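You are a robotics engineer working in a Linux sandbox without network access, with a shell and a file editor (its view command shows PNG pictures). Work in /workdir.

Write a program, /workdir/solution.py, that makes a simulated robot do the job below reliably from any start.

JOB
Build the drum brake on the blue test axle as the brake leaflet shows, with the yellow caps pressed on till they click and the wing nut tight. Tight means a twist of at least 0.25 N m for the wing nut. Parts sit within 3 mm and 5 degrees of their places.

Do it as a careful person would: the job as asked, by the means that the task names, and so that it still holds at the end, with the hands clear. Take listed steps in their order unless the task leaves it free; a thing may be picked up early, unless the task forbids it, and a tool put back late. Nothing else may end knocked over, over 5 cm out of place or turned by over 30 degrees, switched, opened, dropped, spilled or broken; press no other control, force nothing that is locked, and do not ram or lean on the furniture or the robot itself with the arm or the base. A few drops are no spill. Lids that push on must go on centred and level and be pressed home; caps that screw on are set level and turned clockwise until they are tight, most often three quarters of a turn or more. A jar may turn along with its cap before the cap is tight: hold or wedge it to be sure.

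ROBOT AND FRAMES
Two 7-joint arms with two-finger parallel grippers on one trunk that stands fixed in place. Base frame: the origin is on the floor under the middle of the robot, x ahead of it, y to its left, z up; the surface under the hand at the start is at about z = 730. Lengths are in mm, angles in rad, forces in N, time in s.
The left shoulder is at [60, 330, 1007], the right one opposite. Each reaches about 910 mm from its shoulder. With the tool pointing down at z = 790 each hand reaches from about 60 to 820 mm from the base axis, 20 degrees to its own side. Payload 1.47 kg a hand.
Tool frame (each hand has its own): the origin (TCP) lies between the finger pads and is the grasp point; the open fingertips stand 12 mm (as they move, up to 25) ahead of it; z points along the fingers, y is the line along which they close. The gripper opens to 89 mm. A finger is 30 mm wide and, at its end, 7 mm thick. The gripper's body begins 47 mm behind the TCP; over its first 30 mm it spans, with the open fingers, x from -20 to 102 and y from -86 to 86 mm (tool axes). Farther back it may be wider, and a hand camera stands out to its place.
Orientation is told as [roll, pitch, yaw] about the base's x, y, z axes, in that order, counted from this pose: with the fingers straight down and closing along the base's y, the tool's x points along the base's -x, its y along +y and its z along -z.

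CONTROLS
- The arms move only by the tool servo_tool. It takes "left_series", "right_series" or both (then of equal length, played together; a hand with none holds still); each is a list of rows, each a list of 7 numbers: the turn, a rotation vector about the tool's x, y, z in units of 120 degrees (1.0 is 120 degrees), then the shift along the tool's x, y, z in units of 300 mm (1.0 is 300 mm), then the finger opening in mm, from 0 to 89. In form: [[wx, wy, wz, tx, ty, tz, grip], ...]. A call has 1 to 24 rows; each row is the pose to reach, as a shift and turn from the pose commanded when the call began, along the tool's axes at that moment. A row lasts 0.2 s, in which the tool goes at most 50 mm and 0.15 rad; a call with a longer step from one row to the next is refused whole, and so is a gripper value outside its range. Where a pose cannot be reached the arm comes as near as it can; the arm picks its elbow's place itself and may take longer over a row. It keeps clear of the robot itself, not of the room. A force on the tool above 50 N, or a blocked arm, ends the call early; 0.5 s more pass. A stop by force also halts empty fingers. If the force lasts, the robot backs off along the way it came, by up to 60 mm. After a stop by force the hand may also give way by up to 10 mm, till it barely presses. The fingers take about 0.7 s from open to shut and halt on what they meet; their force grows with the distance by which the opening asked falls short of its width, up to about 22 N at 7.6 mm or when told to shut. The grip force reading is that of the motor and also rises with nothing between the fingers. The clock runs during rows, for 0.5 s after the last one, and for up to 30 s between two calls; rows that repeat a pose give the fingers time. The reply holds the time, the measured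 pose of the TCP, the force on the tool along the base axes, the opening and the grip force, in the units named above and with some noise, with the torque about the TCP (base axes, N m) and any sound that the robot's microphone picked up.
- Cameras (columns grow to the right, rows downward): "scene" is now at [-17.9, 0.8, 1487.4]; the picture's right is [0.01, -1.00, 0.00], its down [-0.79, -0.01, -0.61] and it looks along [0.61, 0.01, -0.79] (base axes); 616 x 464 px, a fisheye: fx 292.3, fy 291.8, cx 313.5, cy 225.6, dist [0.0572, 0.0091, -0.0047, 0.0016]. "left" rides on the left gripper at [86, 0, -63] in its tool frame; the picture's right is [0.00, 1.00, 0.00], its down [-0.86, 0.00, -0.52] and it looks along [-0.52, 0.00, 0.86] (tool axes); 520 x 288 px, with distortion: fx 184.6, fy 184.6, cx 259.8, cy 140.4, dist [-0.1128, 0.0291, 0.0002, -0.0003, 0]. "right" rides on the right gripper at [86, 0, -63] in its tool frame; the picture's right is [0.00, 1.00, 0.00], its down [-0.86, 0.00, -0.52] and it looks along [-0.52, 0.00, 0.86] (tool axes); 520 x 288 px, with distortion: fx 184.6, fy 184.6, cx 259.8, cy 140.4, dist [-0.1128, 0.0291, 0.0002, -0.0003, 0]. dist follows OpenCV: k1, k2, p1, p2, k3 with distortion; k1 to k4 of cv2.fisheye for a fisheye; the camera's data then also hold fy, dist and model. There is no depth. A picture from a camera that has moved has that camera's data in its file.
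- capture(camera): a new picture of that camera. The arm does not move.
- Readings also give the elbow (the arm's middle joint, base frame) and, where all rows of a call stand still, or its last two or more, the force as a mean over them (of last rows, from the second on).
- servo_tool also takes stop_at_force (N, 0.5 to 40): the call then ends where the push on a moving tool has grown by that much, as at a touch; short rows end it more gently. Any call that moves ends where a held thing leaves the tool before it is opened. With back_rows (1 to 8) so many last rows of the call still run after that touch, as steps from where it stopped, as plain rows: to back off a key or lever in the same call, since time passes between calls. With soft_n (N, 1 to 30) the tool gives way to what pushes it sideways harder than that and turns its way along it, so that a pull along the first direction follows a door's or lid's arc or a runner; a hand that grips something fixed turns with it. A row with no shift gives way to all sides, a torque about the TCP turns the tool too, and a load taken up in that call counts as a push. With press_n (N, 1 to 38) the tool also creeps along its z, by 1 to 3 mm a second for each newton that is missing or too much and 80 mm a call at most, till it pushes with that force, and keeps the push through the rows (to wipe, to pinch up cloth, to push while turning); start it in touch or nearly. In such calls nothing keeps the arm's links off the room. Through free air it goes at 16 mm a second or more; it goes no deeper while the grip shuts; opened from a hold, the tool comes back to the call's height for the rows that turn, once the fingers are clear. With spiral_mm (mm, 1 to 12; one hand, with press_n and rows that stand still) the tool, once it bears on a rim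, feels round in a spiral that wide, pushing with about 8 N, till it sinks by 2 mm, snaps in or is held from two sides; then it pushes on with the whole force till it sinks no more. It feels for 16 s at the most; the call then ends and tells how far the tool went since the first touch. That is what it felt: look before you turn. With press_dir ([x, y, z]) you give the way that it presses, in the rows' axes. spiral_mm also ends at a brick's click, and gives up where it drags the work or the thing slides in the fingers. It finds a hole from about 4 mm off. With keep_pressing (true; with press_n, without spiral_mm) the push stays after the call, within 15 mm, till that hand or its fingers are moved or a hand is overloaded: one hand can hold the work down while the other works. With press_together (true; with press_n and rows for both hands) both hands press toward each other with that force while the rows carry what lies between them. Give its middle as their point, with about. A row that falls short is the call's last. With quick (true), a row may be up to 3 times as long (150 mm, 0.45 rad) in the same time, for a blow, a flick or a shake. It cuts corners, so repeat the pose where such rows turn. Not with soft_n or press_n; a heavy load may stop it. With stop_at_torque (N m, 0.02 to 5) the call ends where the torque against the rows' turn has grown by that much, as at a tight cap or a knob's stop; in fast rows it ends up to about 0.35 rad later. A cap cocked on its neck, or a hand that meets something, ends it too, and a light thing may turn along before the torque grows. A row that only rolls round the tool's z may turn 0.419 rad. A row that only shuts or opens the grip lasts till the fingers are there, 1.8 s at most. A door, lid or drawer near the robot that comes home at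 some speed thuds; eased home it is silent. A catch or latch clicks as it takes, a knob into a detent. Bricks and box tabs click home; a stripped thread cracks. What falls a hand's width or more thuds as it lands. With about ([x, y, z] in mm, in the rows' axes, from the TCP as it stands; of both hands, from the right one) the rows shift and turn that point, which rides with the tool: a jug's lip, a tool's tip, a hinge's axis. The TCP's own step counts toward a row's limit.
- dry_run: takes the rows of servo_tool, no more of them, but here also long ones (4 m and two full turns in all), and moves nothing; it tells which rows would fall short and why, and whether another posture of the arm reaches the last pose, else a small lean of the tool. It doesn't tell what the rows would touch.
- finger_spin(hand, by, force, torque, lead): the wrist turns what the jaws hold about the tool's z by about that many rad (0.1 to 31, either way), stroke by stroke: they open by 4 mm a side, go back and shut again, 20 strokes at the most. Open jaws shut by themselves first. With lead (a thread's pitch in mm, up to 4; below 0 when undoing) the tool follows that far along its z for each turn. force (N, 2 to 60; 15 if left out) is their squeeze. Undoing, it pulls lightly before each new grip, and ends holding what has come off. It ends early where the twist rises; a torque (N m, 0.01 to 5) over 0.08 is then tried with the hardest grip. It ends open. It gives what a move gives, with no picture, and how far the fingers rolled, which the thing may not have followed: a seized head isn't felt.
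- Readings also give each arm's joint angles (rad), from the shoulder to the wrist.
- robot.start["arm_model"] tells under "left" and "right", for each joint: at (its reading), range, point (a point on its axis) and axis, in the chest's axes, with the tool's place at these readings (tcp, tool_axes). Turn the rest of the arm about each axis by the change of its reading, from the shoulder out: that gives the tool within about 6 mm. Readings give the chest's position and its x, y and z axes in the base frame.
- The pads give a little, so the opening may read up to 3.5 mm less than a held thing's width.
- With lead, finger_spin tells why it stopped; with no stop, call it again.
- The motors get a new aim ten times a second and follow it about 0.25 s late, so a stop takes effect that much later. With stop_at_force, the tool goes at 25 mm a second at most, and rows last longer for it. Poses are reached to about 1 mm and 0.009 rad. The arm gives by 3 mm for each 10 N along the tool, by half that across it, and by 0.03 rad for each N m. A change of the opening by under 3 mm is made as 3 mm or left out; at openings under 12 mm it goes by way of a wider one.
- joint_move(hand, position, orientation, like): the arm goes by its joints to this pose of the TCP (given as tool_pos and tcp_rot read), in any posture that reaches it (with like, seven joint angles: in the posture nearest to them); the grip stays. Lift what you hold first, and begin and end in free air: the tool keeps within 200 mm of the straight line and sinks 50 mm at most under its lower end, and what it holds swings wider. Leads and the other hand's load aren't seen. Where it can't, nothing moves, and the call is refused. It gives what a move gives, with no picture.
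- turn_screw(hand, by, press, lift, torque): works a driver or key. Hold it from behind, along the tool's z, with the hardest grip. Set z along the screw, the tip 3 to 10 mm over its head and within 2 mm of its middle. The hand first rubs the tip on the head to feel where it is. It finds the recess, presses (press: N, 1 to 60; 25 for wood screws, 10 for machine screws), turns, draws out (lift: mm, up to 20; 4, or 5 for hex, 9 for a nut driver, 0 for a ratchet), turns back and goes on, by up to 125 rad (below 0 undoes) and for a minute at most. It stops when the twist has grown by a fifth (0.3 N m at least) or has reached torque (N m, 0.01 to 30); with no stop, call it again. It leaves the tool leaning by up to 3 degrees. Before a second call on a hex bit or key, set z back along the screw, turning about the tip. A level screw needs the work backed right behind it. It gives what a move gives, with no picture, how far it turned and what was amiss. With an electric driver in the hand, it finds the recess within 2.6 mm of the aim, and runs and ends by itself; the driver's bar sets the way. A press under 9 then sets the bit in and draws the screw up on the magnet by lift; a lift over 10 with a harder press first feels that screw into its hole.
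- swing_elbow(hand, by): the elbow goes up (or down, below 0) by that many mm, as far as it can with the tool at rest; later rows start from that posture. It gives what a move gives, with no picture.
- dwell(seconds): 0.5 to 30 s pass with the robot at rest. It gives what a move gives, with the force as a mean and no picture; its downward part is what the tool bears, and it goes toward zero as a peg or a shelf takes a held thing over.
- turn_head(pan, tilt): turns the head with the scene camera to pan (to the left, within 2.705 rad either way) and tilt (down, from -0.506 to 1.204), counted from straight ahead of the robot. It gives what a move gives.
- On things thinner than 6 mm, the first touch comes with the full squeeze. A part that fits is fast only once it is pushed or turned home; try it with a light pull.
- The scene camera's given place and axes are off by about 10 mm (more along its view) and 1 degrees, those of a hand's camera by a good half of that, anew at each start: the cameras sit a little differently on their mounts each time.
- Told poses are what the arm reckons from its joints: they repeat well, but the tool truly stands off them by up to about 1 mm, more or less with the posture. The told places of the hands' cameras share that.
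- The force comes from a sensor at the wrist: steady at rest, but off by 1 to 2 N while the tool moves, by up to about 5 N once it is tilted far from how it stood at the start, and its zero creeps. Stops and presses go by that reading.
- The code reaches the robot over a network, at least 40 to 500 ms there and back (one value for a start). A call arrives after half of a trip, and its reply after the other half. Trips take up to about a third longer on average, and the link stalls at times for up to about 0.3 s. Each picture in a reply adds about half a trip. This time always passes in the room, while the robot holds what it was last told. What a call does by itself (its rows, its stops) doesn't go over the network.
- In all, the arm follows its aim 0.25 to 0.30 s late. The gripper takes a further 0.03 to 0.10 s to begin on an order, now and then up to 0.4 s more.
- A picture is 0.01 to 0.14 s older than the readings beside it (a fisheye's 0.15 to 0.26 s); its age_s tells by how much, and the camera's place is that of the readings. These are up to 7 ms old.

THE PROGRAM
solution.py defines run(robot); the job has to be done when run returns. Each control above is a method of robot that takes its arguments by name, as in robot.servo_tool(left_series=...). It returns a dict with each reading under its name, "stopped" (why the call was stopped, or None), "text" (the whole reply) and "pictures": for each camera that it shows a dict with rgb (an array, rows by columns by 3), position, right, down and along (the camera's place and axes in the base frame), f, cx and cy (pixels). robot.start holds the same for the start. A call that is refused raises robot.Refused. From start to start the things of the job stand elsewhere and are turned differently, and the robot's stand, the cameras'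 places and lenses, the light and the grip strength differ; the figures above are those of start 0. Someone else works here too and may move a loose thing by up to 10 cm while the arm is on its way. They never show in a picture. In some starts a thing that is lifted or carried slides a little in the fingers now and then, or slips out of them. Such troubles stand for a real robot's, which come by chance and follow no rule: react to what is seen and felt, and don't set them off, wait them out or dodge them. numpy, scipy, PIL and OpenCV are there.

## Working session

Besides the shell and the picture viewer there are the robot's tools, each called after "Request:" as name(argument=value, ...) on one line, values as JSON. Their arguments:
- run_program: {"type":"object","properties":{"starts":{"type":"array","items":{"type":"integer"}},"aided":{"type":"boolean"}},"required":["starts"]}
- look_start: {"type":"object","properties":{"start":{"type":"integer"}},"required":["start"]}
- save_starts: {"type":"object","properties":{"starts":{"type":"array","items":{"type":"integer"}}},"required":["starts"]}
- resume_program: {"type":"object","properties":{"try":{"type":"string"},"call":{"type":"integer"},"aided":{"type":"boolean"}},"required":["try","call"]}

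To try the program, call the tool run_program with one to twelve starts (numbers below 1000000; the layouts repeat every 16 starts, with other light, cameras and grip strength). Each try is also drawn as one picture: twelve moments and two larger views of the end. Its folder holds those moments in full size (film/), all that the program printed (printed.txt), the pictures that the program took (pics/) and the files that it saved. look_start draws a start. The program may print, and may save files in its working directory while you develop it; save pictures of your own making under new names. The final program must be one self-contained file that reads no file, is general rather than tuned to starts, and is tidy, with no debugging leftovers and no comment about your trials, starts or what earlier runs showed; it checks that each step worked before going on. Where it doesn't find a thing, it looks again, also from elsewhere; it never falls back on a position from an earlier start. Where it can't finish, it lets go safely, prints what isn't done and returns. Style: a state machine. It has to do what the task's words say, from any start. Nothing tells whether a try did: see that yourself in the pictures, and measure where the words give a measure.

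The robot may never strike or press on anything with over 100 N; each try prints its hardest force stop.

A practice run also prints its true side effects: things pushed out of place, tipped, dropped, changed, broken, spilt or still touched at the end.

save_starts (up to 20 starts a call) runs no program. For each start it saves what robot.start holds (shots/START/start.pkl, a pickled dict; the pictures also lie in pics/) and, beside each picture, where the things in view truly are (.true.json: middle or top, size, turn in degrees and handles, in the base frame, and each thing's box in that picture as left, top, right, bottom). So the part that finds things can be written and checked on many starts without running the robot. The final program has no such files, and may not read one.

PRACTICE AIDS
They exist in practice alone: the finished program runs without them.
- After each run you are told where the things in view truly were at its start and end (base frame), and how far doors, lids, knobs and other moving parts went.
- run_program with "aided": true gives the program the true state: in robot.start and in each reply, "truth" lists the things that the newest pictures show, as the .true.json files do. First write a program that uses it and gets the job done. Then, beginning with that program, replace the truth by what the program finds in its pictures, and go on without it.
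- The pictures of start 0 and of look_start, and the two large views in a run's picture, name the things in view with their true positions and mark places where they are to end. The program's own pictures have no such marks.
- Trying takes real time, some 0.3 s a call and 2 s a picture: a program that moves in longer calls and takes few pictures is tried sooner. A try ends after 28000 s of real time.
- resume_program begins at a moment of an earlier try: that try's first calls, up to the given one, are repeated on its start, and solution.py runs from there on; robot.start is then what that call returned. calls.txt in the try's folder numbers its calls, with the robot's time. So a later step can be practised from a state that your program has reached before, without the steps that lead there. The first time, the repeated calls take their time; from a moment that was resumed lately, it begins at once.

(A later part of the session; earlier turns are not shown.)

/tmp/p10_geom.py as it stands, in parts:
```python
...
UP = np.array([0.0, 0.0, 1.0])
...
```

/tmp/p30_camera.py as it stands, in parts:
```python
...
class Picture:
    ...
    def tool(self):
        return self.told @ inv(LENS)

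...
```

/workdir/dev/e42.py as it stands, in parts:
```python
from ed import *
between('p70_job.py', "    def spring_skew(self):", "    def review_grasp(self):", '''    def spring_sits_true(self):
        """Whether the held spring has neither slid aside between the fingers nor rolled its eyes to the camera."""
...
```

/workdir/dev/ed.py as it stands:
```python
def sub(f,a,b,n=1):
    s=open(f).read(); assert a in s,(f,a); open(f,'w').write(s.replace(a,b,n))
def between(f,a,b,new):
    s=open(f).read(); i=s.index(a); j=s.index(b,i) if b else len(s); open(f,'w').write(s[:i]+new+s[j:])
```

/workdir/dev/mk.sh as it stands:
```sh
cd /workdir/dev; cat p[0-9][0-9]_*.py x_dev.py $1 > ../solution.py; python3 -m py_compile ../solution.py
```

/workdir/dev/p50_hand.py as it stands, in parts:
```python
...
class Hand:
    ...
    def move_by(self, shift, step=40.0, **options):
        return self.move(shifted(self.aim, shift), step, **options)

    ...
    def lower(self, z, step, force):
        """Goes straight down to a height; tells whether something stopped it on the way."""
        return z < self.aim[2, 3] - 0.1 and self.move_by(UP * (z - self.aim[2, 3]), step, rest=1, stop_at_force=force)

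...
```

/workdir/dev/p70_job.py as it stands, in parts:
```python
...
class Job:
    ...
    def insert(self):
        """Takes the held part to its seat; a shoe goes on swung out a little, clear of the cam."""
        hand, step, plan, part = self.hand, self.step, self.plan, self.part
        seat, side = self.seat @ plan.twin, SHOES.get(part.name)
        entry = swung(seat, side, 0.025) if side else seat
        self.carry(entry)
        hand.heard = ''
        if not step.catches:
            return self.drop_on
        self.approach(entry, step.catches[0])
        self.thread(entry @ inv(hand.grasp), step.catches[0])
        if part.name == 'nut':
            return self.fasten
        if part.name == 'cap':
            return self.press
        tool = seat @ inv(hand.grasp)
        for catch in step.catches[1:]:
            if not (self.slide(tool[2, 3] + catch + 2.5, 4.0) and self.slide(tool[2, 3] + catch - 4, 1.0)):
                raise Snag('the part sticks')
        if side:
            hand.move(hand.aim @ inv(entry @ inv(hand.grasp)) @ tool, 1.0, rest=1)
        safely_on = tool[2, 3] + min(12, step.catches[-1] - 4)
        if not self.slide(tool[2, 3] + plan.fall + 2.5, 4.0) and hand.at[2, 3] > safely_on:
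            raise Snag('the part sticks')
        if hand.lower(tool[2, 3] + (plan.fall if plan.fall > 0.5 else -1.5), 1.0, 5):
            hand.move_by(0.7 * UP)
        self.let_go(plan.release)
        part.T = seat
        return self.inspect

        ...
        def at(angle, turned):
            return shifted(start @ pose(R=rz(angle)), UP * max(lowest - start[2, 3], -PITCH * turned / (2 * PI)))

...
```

Request:
run_program(starts=[424,425,426,427,428,429,430,431])

```text
start 424: the program ran to its end; ended at 1552 s after 1159 calls; force stops 0; side effects: none; picture: runs/044_start424/film.png
truly, at the start (base frame, mm): backing plate middle [460.0, 139.0, 749.0], turned -145.0 degrees; brake cam middle [549.0, -266.0, 750.0], turned -7.0 degrees; leading shoe middle [440.0, -378.0, 741.0], turned 142.0 degrees; trailing shoe middle [441.0, -197.0, 741.0], turned 135.0 degrees; return spring middle [670.0, -57.0, 735.0], turned -90.0 degrees; return spring middle [682.0, -273.0, 745.0], turned -139.0 degrees; link plate middle [623.0, -266.0, 749.0], turned -87.0 degrees; axle sleeve middle [689.0, -373.0, 754.0], turned 76.0 degrees; brake drum middle [647.0, 145.0, 756.0], turned 97.0 degrees; axle washer middle [620.0, -203.0, 749.0], turned -87.0 degrees; pin cap middle [447.0, -103.0, 736.0], turned 45.0 degrees; pin cap middle [537.0, -69.0, 744.0], turned 114.0 degrees; wing nut middle [446.0, -42.0, 742.0], turned 7.0 degrees; brake parts board middle [625.0, -291.0, 747.0], turned -87.0 degrees; red tape gun middle [544.0, 392.0, 759.0], turned 5.0 degrees; brake leaflet middle [865.0, -60.0, 863.0], turned -97.0 degrees
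truly, at the end (base frame, mm): backing plate middle [560.0, -61.0, 779.0], turned -90.0 degrees; brake cam middle [517.0, -50.0, 767.0], turned -91.0 degrees; leading shoe middle [561.0, -79.0, 776.0], turned -90.0 degrees; trailing shoe middle [561.0, -21.0, 776.0], turned -90.0 degrees; return spring middle [538.0, -50.0, 780.0], turned -89.0 degrees; return spring middle [582.0, -50.0, 780.0], turned -90.0 degrees; link plate middle [601.0, -50.0, 788.0], turned -90.0 degrees; axle sleeve middle [560.0, -50.0, 790.0], turned 106.0 degrees; brake drum middle [560.0, -50.0, 796.0], turned 54.0 degrees; axle washer middle [560.0, -50.0, 823.0], turned -73.0 degrees; pin cap middle [602.0, -63.0, 796.0], turned 102.0 degrees; wing nut middle [560.0, -50.0, 837.0], turned -82.0 degrees; brown carton right bottom flap middle [435.0, 585.0, 734.0], turned to -0.0 degrees (shut 90.0, open 0.0); brown carton back bottom flap middle [431.0, 620.0, 741.0], turned to 0.0 degrees (shut 90.0, open 0.0); red tape gun middle [544.0, 392.0, 759.0], turned 5.0 degrees; brown carton right wall middle [520.0, 585.0, 734.0], turned to 2.0 degrees (shut 90.0, open 0.0)
truly, parts that move: brown carton right bottom flap turns from 90 (shut) to 0 (open) degrees: -0 at the start, -0 to -0 on the way, -0 at the end; brown carton back bottom flap turns from 90 (shut) to 0 (open) degrees: 0 at the start, 0 to 0 on the way, 0 at the end; brown carton right wall turns from 90 (shut) to 0 (open) degrees: 2 at the start, 2 to 2 on the way, 2 at the end; brown carton right top flap turns from 90 (shut) to 0 (open) degrees: -0 at the start, -0 to -0 on the way, -0 at the end; brown carton back wall turns from 90 (shut) to 0 (open) degrees: 178 at the start, 178 to 178 on the way, 178 at the end
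wing nut tightened to 0.53 N m
left 0 rss 514 cpu 135 real 1931 21:04

start 425: the program ran to its end; ended at 1893 s after 1308 calls; force stops 0; side effects: none; picture: runs/044_start425/film.png
truly, at the start (base frame, mm): backing plate middle [517.0, 316.0, 749.0], turned -93.0 degrees; brake cam middle [770.0, -172.0, 752.0], turned -143.0 degrees; leading shoe middle [481.0, -108.0, 741.0], turned 69.0 degrees; trailing shoe middle [484.0, 192.0, 741.0], turned -94.0 degrees; return spring middle [589.0, -168.0, 745.0], turned -101.0 degrees; return spring middle [579.0, 83.0, 743.0], turned -97.0 degrees; link plate middle [648.0, -97.0, 749.0], turned -89.0 degrees; axle sleeve middle [716.0, 114.0, 744.0], turned -23.0 degrees; brake drum middle [697.0, 369.0, 756.0], turned -97.0 degrees; axle washer middle [646.0, -34.0, 749.0], turned -89.0 degrees; pin cap middle [753.0, 54.0, 736.0], turned 108.0 degrees; pin cap middle [697.0, 39.0, 736.0], turned -116.0 degrees; wing nut middle [465.0, -20.0, 742.0], turned 47.0 degrees; red tape gun middle [593.0, 542.0, 759.0], turned 5.0 degrees; brake parts board middle [648.0, -122.0, 747.0], turned -89.0 degrees
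truly, at the end (base frame, mm): backing plate middle [610.0, 90.0, 779.0], turned -90.0 degrees; brake cam middle [568.0, 100.0, 767.0], turned -90.0 degrees; leading shoe middle [610.0, 71.0, 776.0], turned -90.0 degrees; trailing shoe middle [611.0, 129.0, 776.0], turned -89.0 degrees; return spring middle [632.0, 100.0, 780.0], turned -91.0 degrees; return spring middle [588.0, 100.0, 780.0], turned -90.0 degrees; link plate middle [652.0, 100.0, 788.0], turned -90.0 degrees; brake drum middle [611.0, 100.0, 796.0], turned -90.0 degrees; axle washer middle [610.0, 100.0, 823.0], turned -73.0 degrees; pin cap middle [652.0, 114.0, 796.0], turned 62.0 degrees; pin cap middle [652.0, 88.0, 796.0], turned -115.0 degrees; wing nut middle [610.0, 100.0, 837.0], turned 52.0 degrees; red tape gun middle [593.0, 542.0, 759.0], turned 5.0 degrees
truly, parts that move: brown carton right bottom flap turns from 90 (shut) to 0 (open) degrees: -0 at the start, -0 to -0 on the way, -0 at the end; brown carton right wall turns from 90 (shut) to 0 (open) degrees: 2 at the start, 2 to 2 on the way, 2 at the end; brown carton back bottom flap turns from 90 (shut) to 0 (open) degrees: 0 at the start, 0 to 0 on the way, 0 at the end; brown carton back wall turns from 90 (shut) to 0 (open) degrees: 178 at the start, 178 to 178 on the way, 178 at the end; brown carton right top flap turns from 90 (shut) to 0 (open) degrees: -0 at the start, -0 to -0 on the way, -0 at the end; brown carton back top flap turns from 90 (shut) to 0 (open) degrees: 0 at the start, 0 to 0 on the way, 0 at the end
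pick: the fingers stopped at 68.4 mm
wing nut tightened to 0.54 N m
left 0 rss 759 cpu 167 real 2332 21:10

start 426: the program ran to its end; ended at 1838 s after 1262 calls; force stops 0; side effects: none; picture: runs/044_start426/film.png
truly, at the start (base frame, mm): backing plate middle [465.0, 197.0, 749.0], turned 82.0 degrees; brake cam middle [586.0, 98.0, 740.0], turned -38.0 degrees; leading shoe middle [404.0, 27.0, 741.0], turned -30.0 degrees; trailing shoe middle [407.0, -252.0, 741.0], turned 178.0 degrees; return spring middle [409.0, -123.0, 735.0], turned 142.0 degrees; return spring middle [491.0, -110.0, 735.0], turned 122.0 degrees; link plate middle [610.0, -210.0, 749.0], turned -90.0 degrees; axle sleeve middle [670.0, -95.0, 741.0], turned 1.0 degrees; brake drum middle [641.0, 158.0, 756.0], turned -178.0 degrees; axle washer middle [610.0, -147.0, 749.0], turned -90.0 degrees; pin cap middle [637.0, -72.0, 736.0], turned -153.0 degrees; pin cap middle [708.0, 68.0, 736.0], turned -101.0 degrees; wing nut middle [482.0, -334.0, 742.0], turned 170.0 degrees; brake parts board middle [610.0, -235.0, 747.0], turned -90.0 degrees
truly, at the end (base frame, mm): backing plate middle [559.0, -11.0, 779.0], turned -90.0 degrees; brake cam middle [517.0, 0.0, 767.0], turned 89.0 degrees; leading shoe middle [560.0, -29.0, 776.0], turned -90.0 degrees; trailing shoe middle [560.0, 30.0, 776.0], turned -90.0 degrees; return spring middle [581.0, 1.0, 780.0], turned 90.0 degrees; return spring middle [538.0, 1.0, 780.0], turned 90.0 degrees; link plate middle [601.0, 1.0, 788.0], turned -90.0 degrees; axle sleeve middle [560.0, 0.0, 790.0], turned -35.0 degrees; brake drum middle [560.0, 0.0, 796.0], turned 126.0 degrees; axle washer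 middle [560.0, 0.0, 823.0], turned -74.0 degrees; pin cap middle [601.0, -13.0, 796.0], turned -155.0 degrees; pin cap middle [601.0, 13.0, 796.0], turned -115.0 degrees; wing nut middle [560.0, 0.0, 837.0], turned -85.0 degrees; red tape gun middle [543.0, 442.0, 759.0], turned 5.0 degrees; brown carton right bottom flap middle [435.0, 635.0, 734.0], turned to -0.0 degrees (shut 90.0, open 0.0); brown carton back bottom flap middle [431.0, 670.0, 741.0], turned to 0.0 degrees (shut 90.0, open 0.0)
truly, parts that move: brown carton right bottom flap turns from 90 (shut) to 0 (open) degrees: -0 at the start, -0 to -0 on the way, -0 at the end; brown carton back bottom flap turns from 90 (shut) to 0 (open) degrees: 0 at the start, 0 to 0 on the way, 0 at the end; brown carton right wall turns from 90 (shut) to 0 (open) degrees: 2 at the start, 2 to 2 on the way, 2 at the end; brown carton back wall turns from 90 (shut) to 0 (open) degrees: 178 at the start, 178 to 178 on the way, 178 at the end; brown carton right top flap turns from 90 (shut) to 0 (open) degrees: -0 at the start, -0 to -0 on the way, -0 at the end
wing nut tightened to 0.57 N m
left 0 rss 719 cpu 213 real 2348 21:09

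start 427: the program ran to its end; ended at 1923 s after 1407 calls; force stops 1, the hardest at 50 N; side effects: none; picture: runs/044_start427/film.png
truly, at the start (base frame, mm): backing plate middle [407.0, 333.0, 749.0], turned -111.0 degrees; brake cam middle [650.0, 175.0, 752.0], turned -176.0 degrees; leading shoe middle [318.0, -231.0, 741.0], turned 170.0 degrees; trailing shoe middle [397.0, 149.0, 741.0], turned -30.0 degrees; return spring middle [557.0, 108.0, 743.0], turned -141.0 degrees; return spring middle [374.0, 27.0, 735.0], turned 44.0 degrees; link plate middle [516.0, -128.0, 749.0], turned -94.0 degrees; axle sleeve middle [441.0, -8.0, 744.0], turned 94.0 degrees; brake drum middle [620.0, 281.0, 756.0], turned 3.0 degrees; axle washer middle [521.0, -65.0, 749.0], turned -94.0 degrees; pin cap middle [590.0, -241.0, 746.0], turned -157.0 degrees; pin cap middle [383.0, -255.0, 736.0], turned 142.0 degrees; wing nut middle [343.0, -109.0, 742.0], turned 157.0 degrees; brake parts board middle [514.0, -153.0, 747.0], turned -94.0 degrees; red tape gun middle [493.0, 542.0, 759.0], turned 5.0 degrees
truly, at the end (base frame, mm): backing plate middle [510.0, 89.0, 779.0], turned -90.0 degrees; brake cam middle [468.0, 101.0, 767.0], turned 89.0 degrees; leading shoe middle [511.0, 72.0, 776.0], turned -91.0 degrees; trailing shoe middle [511.0, 129.0, 776.0], turned -90.0 degrees; return spring middle [488.0, 101.0, 780.0], turned -90.0 degrees; return spring middle [531.0, 100.0, 780.0], turned 90.0 degrees; link plate middle [552.0, 100.0, 788.0], turned -90.0 degrees; brake drum middle [510.0, 101.0, 796.0], turned -18.0 degrees; axle washer middle [510.0, 100.0, 823.0], turned -76.0 degrees; pin cap middle [552.0,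 87.0, 796.0], turned -142.0 degrees; pin cap middle [552.0, 113.0, 796.0], turned 173.0 degrees; wing nut middle [510.0, 100.0, 837.0], turned -73.0 degrees; red tape gun middle [493.0, 542.0, 759.0], turned 5.0 degrees
truly, parts that move: brown carton right bottom flap turns from 90 (shut) to 0 (open) degrees: -0 at the start, -0 to -0 on the way, -0 at the end; brown carton back bottom flap turns from 90 (shut) to 0 (open) degrees: 0 at the start, 0 to 0 on the way, 0 at the end; brown carton back wall turns from 90 (shut) to 0 (open) degrees: 178 at the start, 178 to 178 on the way, 178 at the end; brown carton right wall turns from 90 (shut) to 0 (open) degrees: 2 at the start, 2 to 2 on the way, 2 at the end; brown carton right top flap turns from 90 (shut) to 0 (open) degrees: -0 at the start, -0 to -0 on the way, -0 at the end; light switch rocker turns from -7 (shut) to 7 (open) degrees: 7 at the start, 7 to 7 on the way, 7 at the end
the plate slipped out
the leading shoe slipped out
the leading shoe slipped out
insert: stopped in row 1 (left hand): the force on the tool passed its limit at 50 N (the readings are from after the stop); the commanded pose is now the measured one
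wing nut tightened to 0.67 N m
left 0 rss 520 cpu 322 real 2615 21:13

start 428: the program ran to its end; ended at 1697 s after 1108 calls; force stops 0; side effects: none; picture: runs/044_start428/film.png
truly, at the start (base frame, mm): backing plate middle [433.0, 225.0, 749.0], turned -107.0 degrees; brake cam middle [721.0, 27.0, 752.0], turned 93.0 degrees; leading shoe middle [452.0, -343.0, 741.0], turned -131.0 degrees; trailing shoe middle [471.0, -204.0, 741.0], turned 29.0 degrees; return spring middle [429.0, -67.0, 735.0], turned -130.0 degrees; return spring middle [549.0, -196.0, 745.0], turned 102.0 degrees; link plate middle [630.0, -196.0, 749.0], turned -85.0 degrees; axle sleeve middle [397.0, 17.0, 744.0], turned -64.0 degrees; brake drum middle [609.0, 170.0, 756.0], turned 86.0 degrees; axle washer middle [624.0, -134.0, 749.0], turned -85.0 degrees; pin cap middle [563.0, -374.0, 736.0], turned 45.0 degrees; pin cap middle [666.0, -24.0, 736.0], turned 115.0 degrees; wing nut middle [573.0, -47.0, 750.0], turned -57.0 degrees; brake parts board middle [632.0, -221.0, 747.0], turned -85.0 degrees
truly, at the end (base frame, mm): backing plate middle [560.0, -11.0, 779.0], turned -89.0 degrees; brake cam middle [518.0, -1.0, 767.0], turned 91.0 degrees; leading shoe middle [560.0, -29.0, 776.0], turned -89.0 degrees; trailing shoe middle [560.0, 29.0, 776.0], turned -89.0 degrees; return spring middle [537.0, 0.0, 780.0], turned -90.0 degrees; return spring middle [581.0, 1.0, 780.0], turned 91.0 degrees; link plate middle [601.0, 1.0, 788.0], turned -89.0 degrees; axle sleeve middle [560.0, 1.0, 790.0], turned -78.0 degrees; brake drum middle [561.0, 0.0, 796.0], turned 54.0 degrees; axle washer middle [560.0, 0.0, 823.0], turned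 -70.0 degrees; pin cap middle [601.0, 14.0, 796.0], turned 76.0 degrees; pin cap middle [602.0, -12.0, 796.0], turned 123.0 degrees; wing nut middle [560.0, 0.0, 837.0], turned 33.0 degrees; red tape gun middle [543.0, 442.0, 759.0], turned 5.0 degrees; brown carton right bottom flap middle [435.0, 635.0, 734.0], turned to -0.0 degrees (shut 90.0, open 0.0); brown carton back bottom flap middle [431.0, 670.0, 741.0], turned to 0.0 degrees (shut 90.0, open 0.0)
truly, parts that move: brown carton right bottom flap turns from 90 (shut) to 0 (open) degrees: -0 at the start, -0 to -0 on the way, -0 at the end; brown carton back bottom flap turns from 90 (shut) to 0 (open) degrees: 0 at the start, 0 to 0 on the way, 0 at the end; brown carton right wall turns from 90 (shut) to 0 (open) degrees: 2 at the start, 2 to 2 on the way, 2 at the end; brown carton back wall turns from 90 (shut) to 0 (open) degrees: 178 at the start, 178 to 178 on the way, 178 at the end; brown carton right top flap turns from 90 (shut) to 0 (open) degrees: -0 at the start, -0 to -0 on the way, -0 at the end; brown carton back top flap turns from 90 (shut) to 0 (open) degrees: 0 at the start, 0 to 0 on the way, 0 at the end
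pick: the fingers stopped at 0.0 mm
wing nut tightened to 0.67 N m
left 0 rss 581 cpu 149 real 2293 21:08

start 429: the program ran to its end; ended at 1696 s after 1111 calls; force stops 0; side effects: none; picture: runs/044_start429/film.png
truly, at the start (base frame, mm): backing plate middle [364.0, 216.0, 749.0], turned 51.0 degrees; brake cam middle [482.0, -289.0, 762.0], turned -92.0 degrees; leading shoe middle [346.0, -290.0, 741.0], turned 80.0 degrees; trailing shoe middle [315.0, -18.0, 741.0], turned -26.0 degrees; return spring middle [583.0, -311.0, 745.0], turned 49.0 degrees; return spring middle [609.0, -226.0, 740.0], turned 119.0 degrees; link plate middle [510.0, -210.0, 749.0], turned -90.0 degrees; axle sleeve middle [422.0, -359.0, 744.0], turned 63.0 degrees; brake drum middle [562.0, 150.0, 756.0], turned 95.0 degrees; axle washer middle [510.0, -147.0, 749.0], turned -90.0 degrees; pin cap middle [472.0, -242.0, 746.0], turned 2.0 degrees; pin cap middle [464.0, -50.0, 744.0], turned 112.0 degrees; wing nut middle [335.0, -159.0, 742.0], turned -100.0 degrees; brake parts board middle [510.0, -235.0, 747.0], turned -90.0 degrees; brake leaflet middle [752.0, -31.0, 863.0], turned -91.0 degrees; red tape gun middle [443.0, 442.0, 759.0], turned 5.0 degrees
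truly, at the end (base frame, mm): backing plate middle [460.0, -11.0, 779.0], turned -89.0 degrees; brake cam middle [418.0, 0.0, 767.0], turned -90.0 degrees; leading shoe middle [461.0, -29.0, 776.0], turned -90.0 degrees; trailing shoe middle [460.0, 30.0, 776.0], turned -89.0 degrees; return spring middle [483.0, 1.0, 780.0], turned 91.0 degrees; return spring middle [438.0, 1.0, 780.0], turned 91.0 degrees; link plate middle [502.0, 1.0, 788.0], turned -90.0 degrees; axle sleeve middle [461.0, 0.0, 790.0], turned 109.0 degrees; brake drum middle [460.0, 1.0, 796.0], turned 54.0 degrees; axle washer middle [460.0, 1.0, 823.0], turned -75.0 degrees; pin cap middle [501.0, 14.0, 796.0], turned 32.0 degrees; pin cap middle [502.0, -12.0, 796.0], turned 115.0 degrees; wing nut middle [460.0, 0.0, 837.0], turned -70.0 degrees; red tape gun middle [443.0, 442.0, 759.0], turned 5.0 degrees; brown carton right bottom flap middle [335.0, 635.0, 734.0], turned to -0.0 degrees (shut 90.0, open 0.0); brown carton back bottom flap middle [331.0, 670.0, 741.0], turned to 0.0 degrees (shut 90.0, open 0.0)
truly, parts that move: brown carton right bottom flap turns from 90 (shut) to 0 (open) degrees: -0 at the start, -0 to -0 on the way, -0 at the end; brown carton back bottom flap turns from 90 (shut) to 0 (open) degrees: 0 at the start, 0 to 0 on the way, 0 at the end; brown carton back wall turns from 90 (shut) to 0 (open) degrees: 178 at the start, 178 to 178 on the way, 178 at the end; brown carton right wall turns from 90 (shut) to 0 (open) degrees: 2 at the start, 2 to 2 on the way, 2 at the end; brown carton right top flap turns from 90 (shut) to 0 (open) degrees: -0 at the start, -0 to -0 on the way, -0 at the end; brown carton back top flap turns from 90 (shut) to 0 (open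) degrees: 0 at the start, 0 to 0 on the way, 0 at the end
wing nut tightened to 0.48 N m
left 0 rss 701 cpu 129 real 2155 21:06

start 430: the program ran to its end; ended at 1634 s after 1095 calls; force stops 0; side effects: none; picture: runs/044_start430/film.png
truly, at the start (base frame, mm): backing plate middle [351.0, 277.0, 749.0], turned -11.0 degrees; brake cam middle [319.0, 106.0, 752.0], turned 113.0 degrees; leading shoe middle [315.0, -201.0, 741.0], turned 7.0 degrees; trailing shoe middle [333.0, -18.0, 741.0], turned -180.0 degrees; return spring middle [512.0, 97.0, 743.0], turned 102.0 degrees; return spring middle [470.0, -272.0, 735.0], turned 16.0 degrees; link plate middle [510.0, -110.0, 749.0], turned -90.0 degrees; axle sleeve middle [617.0, -50.0, 744.0], turned 164.0 degrees; brake drum middle [543.0, 316.0, 756.0], turned 62.0 degrees; axle washer middle [510.0, -47.0, 749.0], turned -90.0 degrees; pin cap middle [336.0, 65.0, 736.0], turned 116.0 degrees; pin cap middle [385.0, -48.0, 736.0], turned -124.0 degrees; wing nut middle [570.0, -242.0, 752.0], turned -141.0 degrees; brake parts board middle [510.0, -135.0, 747.0], turned -90.0 degrees
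truly, at the end (base frame, mm): backing plate middle [460.0, 89.0, 779.0], turned -91.0 degrees; brake cam middle [419.0, 101.0, 767.0], turned 89.0 degrees; leading shoe middle [461.0, 71.0, 776.0], turned -91.0 degrees; trailing shoe middle [462.0, 129.0, 776.0], turned -91.0 degrees; return spring middle [438.0, 100.0, 780.0], turned 89.0 degrees; return spring middle [483.0, 99.0, 780.0], turned 90.0 degrees; link plate middle [502.0, 99.0, 788.0], turned -91.0 degrees; brake drum middle [460.0, 100.0, 796.0], turned 54.0 degrees; axle washer middle [460.0, 100.0, 823.0], turned -75.0 degrees; pin cap middle [502.0, 87.0, 796.0], turned 129.0 degrees; pin cap middle [503.0, 113.0, 796.0], turned -94.0 degrees; wing nut middle [460.0, 100.0, 837.0], turned -66.0 degrees; red tape gun middle [443.0, 542.0, 759.0], turned 5.0 degrees; brown carton back bottom flap middle [331.0, 770.0, 741.0], turned to 0.0 degrees (shut 90.0, open 0.0)
truly, parts that move: brown carton right bottom flap turns from 90 (shut) to 0 (open) degrees: -0 at the start, -0 to -0 on the way, -0 at the end; brown carton right wall turns from 90 (shut) to 0 (open) degrees: 2 at the start, 2 to 2 on the way, 2 at the end; brown carton back bottom flap turns from 90 (shut) to 0 (open) degrees: 0 at the start, 0 to 0 on the way, 0 at the end; brown carton back wall turns from 90 (shut) to 0 (open) degrees: 178 at the start, 178 to 178 on the way, 178 at the end; brown carton right top flap turns from 90 (shut) to 0 (open) degrees: -0 at the start, -0 to -0 on the way, -0 at the end; light switch rocker turns from -7 (shut) to 7 (open) degrees: 7 at the start, 7 to 7 on the way, 7 at the end; brown carton back top flap turns from 90 (shut) to 0 (open) degrees: 0 at the start, 0 to 0 on the way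, 0 at the end
wing nut tightened to 0.48 N m
left 0 rss 664 cpu 133 real 2097 21:06

start 431: the program ran to its end; ended at 1934 s after 1170 calls; force stops 0; side effects: none; picture: runs/044_start431/film.png
truly, at the start (base frame, mm): backing plate middle [386.0, 223.0, 749.0], turned -170.0 degrees; brake cam middle [442.0, -56.0, 752.0], turned -51.0 degrees; leading shoe middle [353.0, -286.0, 741.0], turned 16.0 degrees; trailing shoe middle [373.0, 28.0, 741.0], turned -113.0 degrees; return spring middle [575.0, -97.0, 741.0], turned -178.0 degrees; return spring middle [398.0, -404.0, 735.0], turned -178.0 degrees; link plate middle [560.0, -260.0, 749.0], turned -90.0 degrees; axle sleeve middle [529.0, -18.0, 752.0], turned 135.0 degrees; brake drum middle [591.0, 208.0, 756.0], turned -8.0 degrees; axle washer middle [560.0, -197.0, 749.0], turned -90.0 degrees; pin cap middle [654.0, -94.0, 736.0], turned -31.0 degrees; pin cap middle [389.0, -89.0, 736.0], turned 116.0 degrees; wing nut middle [408.0, -161.0, 742.0], turned 3.0 degrees; brake parts board middle [560.0, -285.0, 747.0], turned -90.0 degrees; red tape gun middle [493.0, 392.0, 759.0], turned 5.0 degrees; brake leaflet middle [836.0, 4.0, 863.0], turned -83.0 degrees
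truly, at the end (base frame, mm): backing plate middle [510.0, -61.0, 779.0], turned -90.0 degrees; brake cam middle [468.0, -50.0, 767.0], turned -90.0 degrees; leading shoe middle [511.0, -79.0, 776.0], turned -90.0 degrees; trailing shoe middle [511.0, -21.0, 776.0], turned -90.0 degrees; return spring middle [532.0, -49.0, 780.0], turned -90.0 degrees; link plate middle [552.0, -50.0, 788.0], turned -90.0 degrees; axle sleeve middle [510.0, -50.0, 790.0], turned 122.0 degrees; brake drum middle [510.0, -49.0, 796.0], turned -18.0 degrees; pin cap middle [552.0, -37.0, 796.0], turned -17.0 degrees; pin cap middle [552.0, -63.0, 796.0], turned 114.0 degrees; wing nut middle [510.0, -50.0, 837.0], turned 94.0 degrees; red tape gun middle [493.0, 392.0, 759.0], turned 5.0 degrees; brown carton back bottom flap middle [381.0, 620.0, 741.0], turned to 0.0 degrees (shut 90.0, open 0.0); brown carton back wall middle [470.0, 620.0, 741.0], turned to 178.0 degrees (shut 90.0, open 0.0); brake parts board middle [560.0, -285.0, 747.0], turned -90.0 degrees; brown carton back top flap middle [559.0, 620.0, 741.0], turned to 0.0 degrees (shut 90.0, open 0.0)
truly, parts that move: brown carton right bottom flap turns from 90 (shut) to 0 (open) degrees: -0 at the start, -0 to -0 on the way, -0 at the end; brown carton back bottom flap turns from 90 (shut) to 0 (open) degrees: 0 at the start, 0 to 0 on the way, 0 at the end; brown carton right wall turns from 90 (shut) to 0 (open) degrees: 2 at the start, 2 to 2 on the way, 2 at the end; brown carton back wall turns from 90 (shut) to 0 (open) degrees: 178 at the start, 178 to 178 on the way, 178 at the end; brown carton right top flap turns from 90 (shut) to 0 (open) degrees: -0 at the start, -0 to -0 on the way, -0 at the end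; brown carton back top flap turns from 90 (shut) to 0 (open) degrees: 0 at the start, 0 to 0 on the way, 0 at the end
wing nut tightened to 0.60 N m
left 0 rss 513 cpu 122 real 2211 21:08
```

```bash
cd /workdir/runs; grep -n "passed its limit" -B22 -A14 044_start427/trace.txt | cut -c1-230 | head -70; echo ------; grep -n "fingers stopped" -B14 044_start425/trace.txt | cut -c1-220; echo -----; grep -n "fingers stopped" -B14 -A16 044_start428/trace.txt | cut -c1-220; echo; grep -A1 "^CHECK" 044_start431/trace.txt | grep -v "^--" | paste - - | cut -c1-150; grep -c "sits true False" 044_*/trace.txt
```

```text
418-PICK #693 t958 cpu276 trailing shoe [0.45 0.27 0.01]
419-     pic 696 left
420-     pic 699 left
421-     pic 702 left
422-     held w 9.9 grasp err [ 0.23  0.   -0.49  0.    0.    0.  ]
423-EXTRACT #712 t977 cpu276 trailing shoe 
424-INSERT #712 t977 cpu276 trailing shoe 
425-     #714 {} 18 [-51.7   0.6 117.6] F [-0.1  0.1 -0.8] M [-30. -20. -10.] w 9.9   
426-     pic 715 left
427-     regrasp [ 0.  0. -0.  0. -0. -0.]
428-     #716 {} 2 [-51.7   0.6 117.8] F [-0.1  0.  -0.8] M [-10. -20. -10.] w 9.9   
429-     #717 {'stop_at_force': 6} 2 [-51.7   0.4 113.5] F [-0.3 -0.1  0.3] M [ 20. -60.  10.] w 9.9   
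430-     #718 {'stop_at_force': 3.5} 8 [-51.6   0.5 104.3] F [-0.2  0.2  0.3] M [-30. -40.  10.] w 9.9   
431-     #719 {} 2 [-51.6   0.6 104.5] F [-0.1  0.   0.1] M [ 10. -20.  10.] w 9.9   
432-     #720 {} 2 [-51.6  -0.3 105.5] F [-0.2  0.3  0. ] M [-40. -50.   0.] w 9.9   
433-     #721 {'stop_at_force': 3.5} 9 [-51.3  -0.2  98.1] F [ 0.7 -0.9  0.4] M [ 10.  50. -10.] w 9.9   
434-     #722 {'stop_at_force': 7} 2 [-51.6  -0.1  98. ] F [ 0.7 -2.5  0.1] M [-50.  10. -70.] w 9.9   
435-     #723 {'stop_at_force': 7} 8 [-51.7   0.2  91.2] F [ 0.7 -2.8  1. ] M [-70.  30. -90.] w 9.9   
436-     #724 {} 3 [-50.4  -0.7  90.9] F [ 1.6 -3.  -0.2] M [-10.  10. -50.] w 9.9   
437-     #725 {'stop_at_force': 7} 5 [-50.5  -0.8  76.6] F [ 0.8 -2.1 -0.4] M [ 40.  70. -40.] w 9.9   
438-     #726 {'stop_at_force': 5} 6 [-50.7  -0.7  74.2] F [-0.4 -2.5  3. ] M [-30.  60. -90.] w 9.9   
439-     #727 {} 3 [-52.2  -0.3  73.2] F [0.1 0.6 1.7] M [-40.   0.  10.] w 15.3 stopped in row 1 (left hand): the force   
440:   PRINT insert: stopped in row 1 (left hand): the force on the tool passed its limit at 50 N (the readings are from after the stop); the commanded pose is now the measured one
441-RECOVER #727 t999 cpu276 trailing shoe [ 0.39  0.29 -0.01]
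442-CHOOSE #731 t1006 cpu277  
443-AUDIT #731 t1006 cpu277 trailing shoe 
444-     pic 734 left
445-     pic 737 left
446-     pic 740 left
447-     pic 743 left
448-CHOOSE #743 t1021 cpu281  
449-INSPECT #743 t1021 cpu281 trailing shoe 
450-     pic 746 left
451-     pic 749 left
452-     pic 752 left
453-     near trailing shoe score 3736 match 0.75 moved 2.2 [508.9 102.4 765.4][ -0.    0.  -90.6]
454-CHECK #752 t1036 cpu281 trailing shoe 
------
382-     pic 613 left
383-     near spring score 1482 match 0.52 moved 18.2 [642.3 225.1 734.8][  0.   -0.  111.8]
384-DECIDE #613 t896 cpu120 spring 
385-     plan left cost 1.59 w 79 open 89.0 89.0 fall 10.5 tool [ 0.   0.  12.3][ 0.  0. 90.] goal None
386-MEASURE_SEAT #613 t896 cpu121 spring 
387-     pic 616 left
388-     pic 619 left
389-     pic 622 left
390-     posts [array([ 32.08, -22.13]), array([-33.73, -20.88])]
391-     axle [610.5 100.1 729.7][  0.   -0.  -89.8] seat [ -0.8 -21.5  50. ][-0.   0.  -1.1]
392-PICK #623 t907 cpu122 spring [0.31 0.52 0.1 ]
393-     pic 626 left
394-     pic 629 left
395-     pic 632 left
396:   PRINT pick: the fingers stopped at 68.4 mm
-----
223-     pic 359 right
224-     pic 362 right
225-     near trailing shoe score 12952 match 0.79 moved 0.5 [ 496.6 -190.1  729.8][ 0.   0.  28.9]
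226-DECIDE #362 t545 cpu92 trailing shoe 
227-     plan right cost 0.74 w 9.7 open 23.7 15.7 fall 0.3 tool [-50.1   0.   39.9][  0.   0. -90.] goal None
228-MEASURE_SEAT #362 t545 cpu98 trailing shoe 
229-     pic 365 right
230-     pic 368 right
231-     pic 371 right
232-     axle [559.2   1.  729.6][ -0.   -0.  -89.7] seat [-0.2 -0.3 35. ][-0.   0.   0.6]
233-PICK #372 t562 cpu99 trailing shoe [0.54 0.56 0.05]
234-     pic 375 right
235-     pic 378 right
236-     pic 381 right
237:   PRINT pick: the fingers stopped at 0.0 mm
238-RECOVER #391 t586 cpu99 trailing shoe [0.07 0.19 0.21]
239-CHOOSE #395 t593 cpu99  
240-INSPECT #395 t593 cpu99 trailing shoe 
241-     pic 398 right
242-     pic 401 right
243-     pic 404 right
244-     near trailing shoe score -10932 match 0.05 moved 1.2 [ 496.6 -190.4  731. ][ 0.   0.  28.6]
245-SEARCH #404 t607 cpu101 trailing shoe 
246-     pic 407 right
247-     pic 410 right
248-     pic 413 right
249-     pic 416 right
250-     cloud 2388 [ 409. -285.  748.] trailing shoe 12087 0.78 [ 427.1 -259.1  730.1][ 0.   0.  51.5]
251-CHOOSE #416 t625 cpu102  
252-INSPECT #416 t625 cpu102 trailing shoe 
253-     pic 419 right

CHECK #289 t462 cpu63 plate 	     off [ 0.05 -0.09  0.34 -0.   -0.    0.  ]
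CHECK #352 t561 cpu65 cam 	     off [ 0.04  1.34  0.49 -0.02  0.04 -3.14]
CHECK #420 t677 cpu73 leading shoe 	     off [ 0.77  0.81  0.1  -0.    0.    0.  ]
CHECK #484 t780 cpu82 trailing shoe 	     off [-0.48  0.18  0.8  -0.   -0.   -0.  ]
CHECK #560 t907 cpu86 spring 	     off [ 0.25  0.01  0.23 -0.   -0.   -3.12]
CHECK #621 t1003 cpu90 spring 	     off [-0.54  0.65  0.69  0.    0.    3.12]
CHECK #679 t1093 cpu93 link 	     off [-0.01  0.71  0.68 -0.    0.    3.13]
CHECK #738 t1186 cpu98 cap 	     off [-0.16 -1.06  0.69 -0.   -0.    1.57]
CHECK #799 t1282 cpu103 cap 	     off [-0.44 -0.06 -0.05 -0.   -0.    1.58]
CHECK #865 t1392 cpu108 sleeve 	     off [-0.02 -0.13 -0.14 -0.    0.    1.57]
CHECK #981 t1572 cpu114 drum 	     off [-0.34  0.24  0.29 -0.    0.    2.51]
CHECK #1038 t1666 cpu119 washer 	     off [-0.25 -0.36  0.86 -0.    0.    1.57]
CHECK #1166 t1923 cpu122 nut 	     off [ 0.07 -0.08 -1.    0.   -0.   -3.08]
044_start424/trace.txt:0
044_start425/trace.txt:0
044_start426/trace.txt:0
044_start427/trace.txt:0
044_start428/trace.txt:0
044_start429/trace.txt:0
044_start430/trace.txt:0
044_start431/trace.txt:0
```

```bash
cd /workdir/dev; sed -n 1,74p p20_parts.py; grep -n "plan left" ../runs/044_start427/trace.txt | sed -n 1,12p | cut -c1-200; sed -n '727,729p' ../runs/044_start427/calls.txt | cut -c1-300; grep -h "force stops [1-9]" -r ../runs/04*/ 2>/dev/null | head
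```

```text
# ---------------------------------------------------------------------------
# The things of the job.  The axle's frame has its origin at the foot of the
# axle, x toward the torque pin and y toward the anchor pins.
# ---------------------------------------------------------------------------

TABLE = 730.0
AXLE_TOP = 108.0
TORQUE_PIN = (78.0, 0.0, 0.0)
BUSH = (0.0, -42.0, 0.0)


def anchor(side):
    return np.array([13.0 * side, 42.0, 0.0])


def shoe_shape(side, lining):
    def arc(a, b):
        return (rad(a), rad(b)) if side > 0 else (rad(180 - b), rad(180 - a))

    toe = np.array([(5.2, -50), (13.9, -48.6), (11.2, -33.2), (5.2, -33.2)]) * [side, 1]
    posts = [solid for y in (-22, 22) for solid in (rod('steel', 4.9, 9.3, 13.6, at=(34 * side, y, 0)),
                                                    pin('steel', 2.3, 13.6, 22, at=(34 * side, y, 0)))]
    return Shape(rod('steel', 9.5, 5, 21.8, 4.45, at=anchor(side)),
                 rod('steel', 48, 6, 9.3, 34, arc=arc(-74, 61)),
                 rod('steel', 50.9, 0, 21.7, 48, arc=arc(-74, 57)),
                 rod(lining, 54.9, 2, 19.7, 50.9, arc=arc(-64, 50)),
                 Slab('steel', toe[::side], 3, 18.8), *posts)


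WING = [(11.2, 2), (21, 12), (24.3, 21), (22.4, 25.4), (16.6, 24.8), (9.5, 11)]

SHAPES = {
    'base': Shape(block('blue', -61.1, 91, -56.9, 56.9, 0, 8), rod('blue', 17.7, 8, 29.7),
                  rod('steel', 5.9, 29.7, AXLE_TOP), rod('blue', 7.9, 8, 29.5, at=TORQUE_PIN),
                  pin('steel', 3.9, 29.5, 46.3, at=TORQUE_PIN),
                  *[rod('steel', 5.8, 8, 11.8, at=(x, y, 0)) for x in (-50, 80) for y in (-46, 46)], step=2.5),
    'board': Shape(block('wood', -112, 112, -88, 88, 0, 10), rod('wood', 15, 10, 34, 7, at=(-73.3, 63.2, 0)),
                   *[solid for x, r in ((-38, 3.5), (-12, 3.5), (-88, 4.9))
                     for solid in (rod('wood', r + 3.2, 10, 18, at=(x, 0, 0)), rod('wood', r, 18, 23, at=(x, 0, 0)))],
                   step=2.5),
    'plate': Shape(Turned('steel', [(6.35, 0), (65.8, 0), (65.8, 7.7), (63.6, 7.7), (63.6, 5), (13.8, 5),
                                    (13.8, 16), (6.35, 16)]),
                   rod('brass', 10.7, 0, 6.6, 6.9, at=BUSH), rod('steel', 9.3, 0, 5.5, 4.4, at=TORQUE_PIN),
                   block('steel', 65, 72, -7.7, 7.7, 0, 5.5),
                   *[solid for side in (-1, 1) for solid in (rod('steel', 7, 5, 10, at=anchor(side)),
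                                                             pin('steel', 3.9, 10, 38.4, at=anchor(side)))], step=2.5),
    'cam': Shape(rod('steel', 5.7, 0, 22), rod('steel', 9.7, 22, 23.6),
                 block('steel', -3.8, 3.8, -9.7, 9.7, 23.6, 43.8), step=1.5),
    'leading shoe': shoe_shape(1, 'brown'),
    'trailing shoe': shoe_shape(-1, 'dark'),
    'spring': Shape(rod('brass', 4.7, -23.7, 23.7, R=ry(PI / 2)),
                    *[rod('brass', 5.5, -0.9, 0.9, 3.2, at=(x, 0, 0)) for x in (-34, 34)], step=1.5),
    'link': Shape(block('dark', -6, 6, -6, 6, 0, 2.7),
                  *[rod('dark', 8.5, 0, 2.7, 4.7, at=(x, 0, 0)) for x in (-13, 13)], step=1.5),
    'cap': Shape(Turned('yellow', [(4.2, 0), (7.3, 0), (7.3, 9.6), (6, 11.3), (4.6, 12), (0, 12), (0, 9), (4.2, 9)]),
                 step=1.2),
    'sleeve': Shape(rod('steel', 10.9, 0, 27.8, 6.5), step=1.5),
    'drum': Shape(rod('red', 62.1, 0, 38.8, 56.8), rod('red', 14.9, 33.3, 51.6, 6.5),
                  *[block('red', 13.5, 57.2, -5.5, 5.5, 33.3, 38.7, R=rz(rad(90 + 72 * k))) for k in range(5)],
                  step=2.5),
    'washer': Shape(rod('brass', 14.8, 0, 2.5, 6.6), step=1.5),
    'nut': Shape(rod('steel', 11.4, 0, 10.9, 6.2), *[Slab('steel', WING, -2, 2, R=rz(a) @ rx(PI / 2)) for a in (0, PI)],
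                 step=1.5),
}


def resting(down):
    """The turn that brings a direction of a thing straight down."""
    down = unit(np.array(down, float) + [1e-6, 0, 0])
    return turn(unit(np.cross(down, -UP)) * math.acos(np.clip(-down[2], -1, 1)))


58:     plan left cost 2.11 w 9.4 open 18.4 19.4 fall 0.0 tool [ 0.   0.  21.3][  0.   0. 180.] goal [494.5 239.7 734.6][ 0.   0.  39.3]
84:     plan left cost 0.35 w 27.6 open 41.6 37.6 fall 1.6 tool [ 0.   0.  31.9][   0.     0.  -112.5] goal None
118:     plan left cost 0.32 w 27.6 open 41.6 37.6 fall 1.6 tool [ 0.   0.  31.9][  0.    0.  157.5] goal None
164:     plan left cost 0.17 w 7.6 open 21.6 17.6 fall 0.0 tool [ 0.   0.  54.9][  0.   0. -90.] goal None
264:     plan left cost 5.19 w 21.7 open 35.7 31.7 fall 0.0 tool [73.1  0.  10.8][-90.   0. -90.] goal [406.5 307.7 724.6][  -0.   -34.4 -118.9]
299:     plan left cost 5.24 w 21.7 open 35.7 31.7 fall 0.0 tool [73.1  0.  10.8][-90.   0. -90.] goal [406.4 307.7 724.6][  -0.   -34.4 -118.5]
325:     plan left cost 0.57 w 9.7 open 23.7 15.7 fall 0.3 tool [50.1  0.  39.9][  0.   0. -90.] goal None
360:     plan left cost 0.65 w 9.7 open 23.7 15.7 fall 0.3 tool [50.1  0.  39.9][  0.   0. -90.] goal None
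410:     plan left cost 0.59 w 9.7 open 23.7 15.7 fall 0.3 tool [-50.1   0.   39.9][  0.   0. -90.] goal None
476:     plan left cost 1.72 w 79 open 89.0 89.0 fall 10.5 tool [ 0.   0.  12.3][  0.   0. -90.] goal None
517:     plan left cost 1.63 w 79 open 89.0 89.0 fall 10.5 tool [ 0.   0.  12.3][  0.   0. -90.] goal None
690:     plan left cost 0.00 w 21.8 open 35.8 31.8 fall 0.0 tool [ 0.   0.  43.1][   0.    0. -110.] goal None
727 998.6 s servo_tool
728 1000.0 s servo_tool
729 1001.2 s servo_tool
```

```bash
cd /workdir/runs; grep -l "passed its limit" 03[4-9]_*/trace.txt 04*/trace.txt | while read f; do echo $f; grep "PRINT.*passed its limit" $f | cut -c1-130; done
```

```text
035_start311/trace.txt
   PRINT pick: stopped in row 3 (right hand): the force on the tool passed its limit at 50 N (the readings are from after the stop
043_start423/trace.txt
   PRINT pick: stopped in row 3 (right hand): the force on the tool passed its limit at 50 N (the readings are from after the stop
   PRINT recover: stopped in row 3 (right hand): the force on the tool passed its limit at 50 N (the readings are from after the s
   PRINT pick: stopped in row 3 (left hand): the force on the tool passed its limit at 50 N (the readings are from after the stop)
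044_start427/trace.txt
   PRINT insert: stopped in row 1 (left hand): the force on the tool passed its limit at 50 N (the readings are from after the sto
```

```bash
cd /workdir/dev; cat > e43.py <<'EOF'
from ed import *
sub('p70_job.py', '''        if hand.lower(tool[2, 3] + (plan.fall if plan.fall > 0.5 else -1.5), 1.0, 5):
            hand.move_by(0.7 * UP)
''', '''        hand.lower(tool[2, 3] + (plan.fall if plan.fall > 0.5 else -1.5), 1.0, 5)
        hand.move_by(UP * (hand.at[2, 3] - hand.aim[2, 3] + 0.7))
''')
EOF
python3 e43.py; python3 lint.py; sh mk.sh
```

```text
unused: []
local limbs ['step', 'eye']
local tones ['layer']
```

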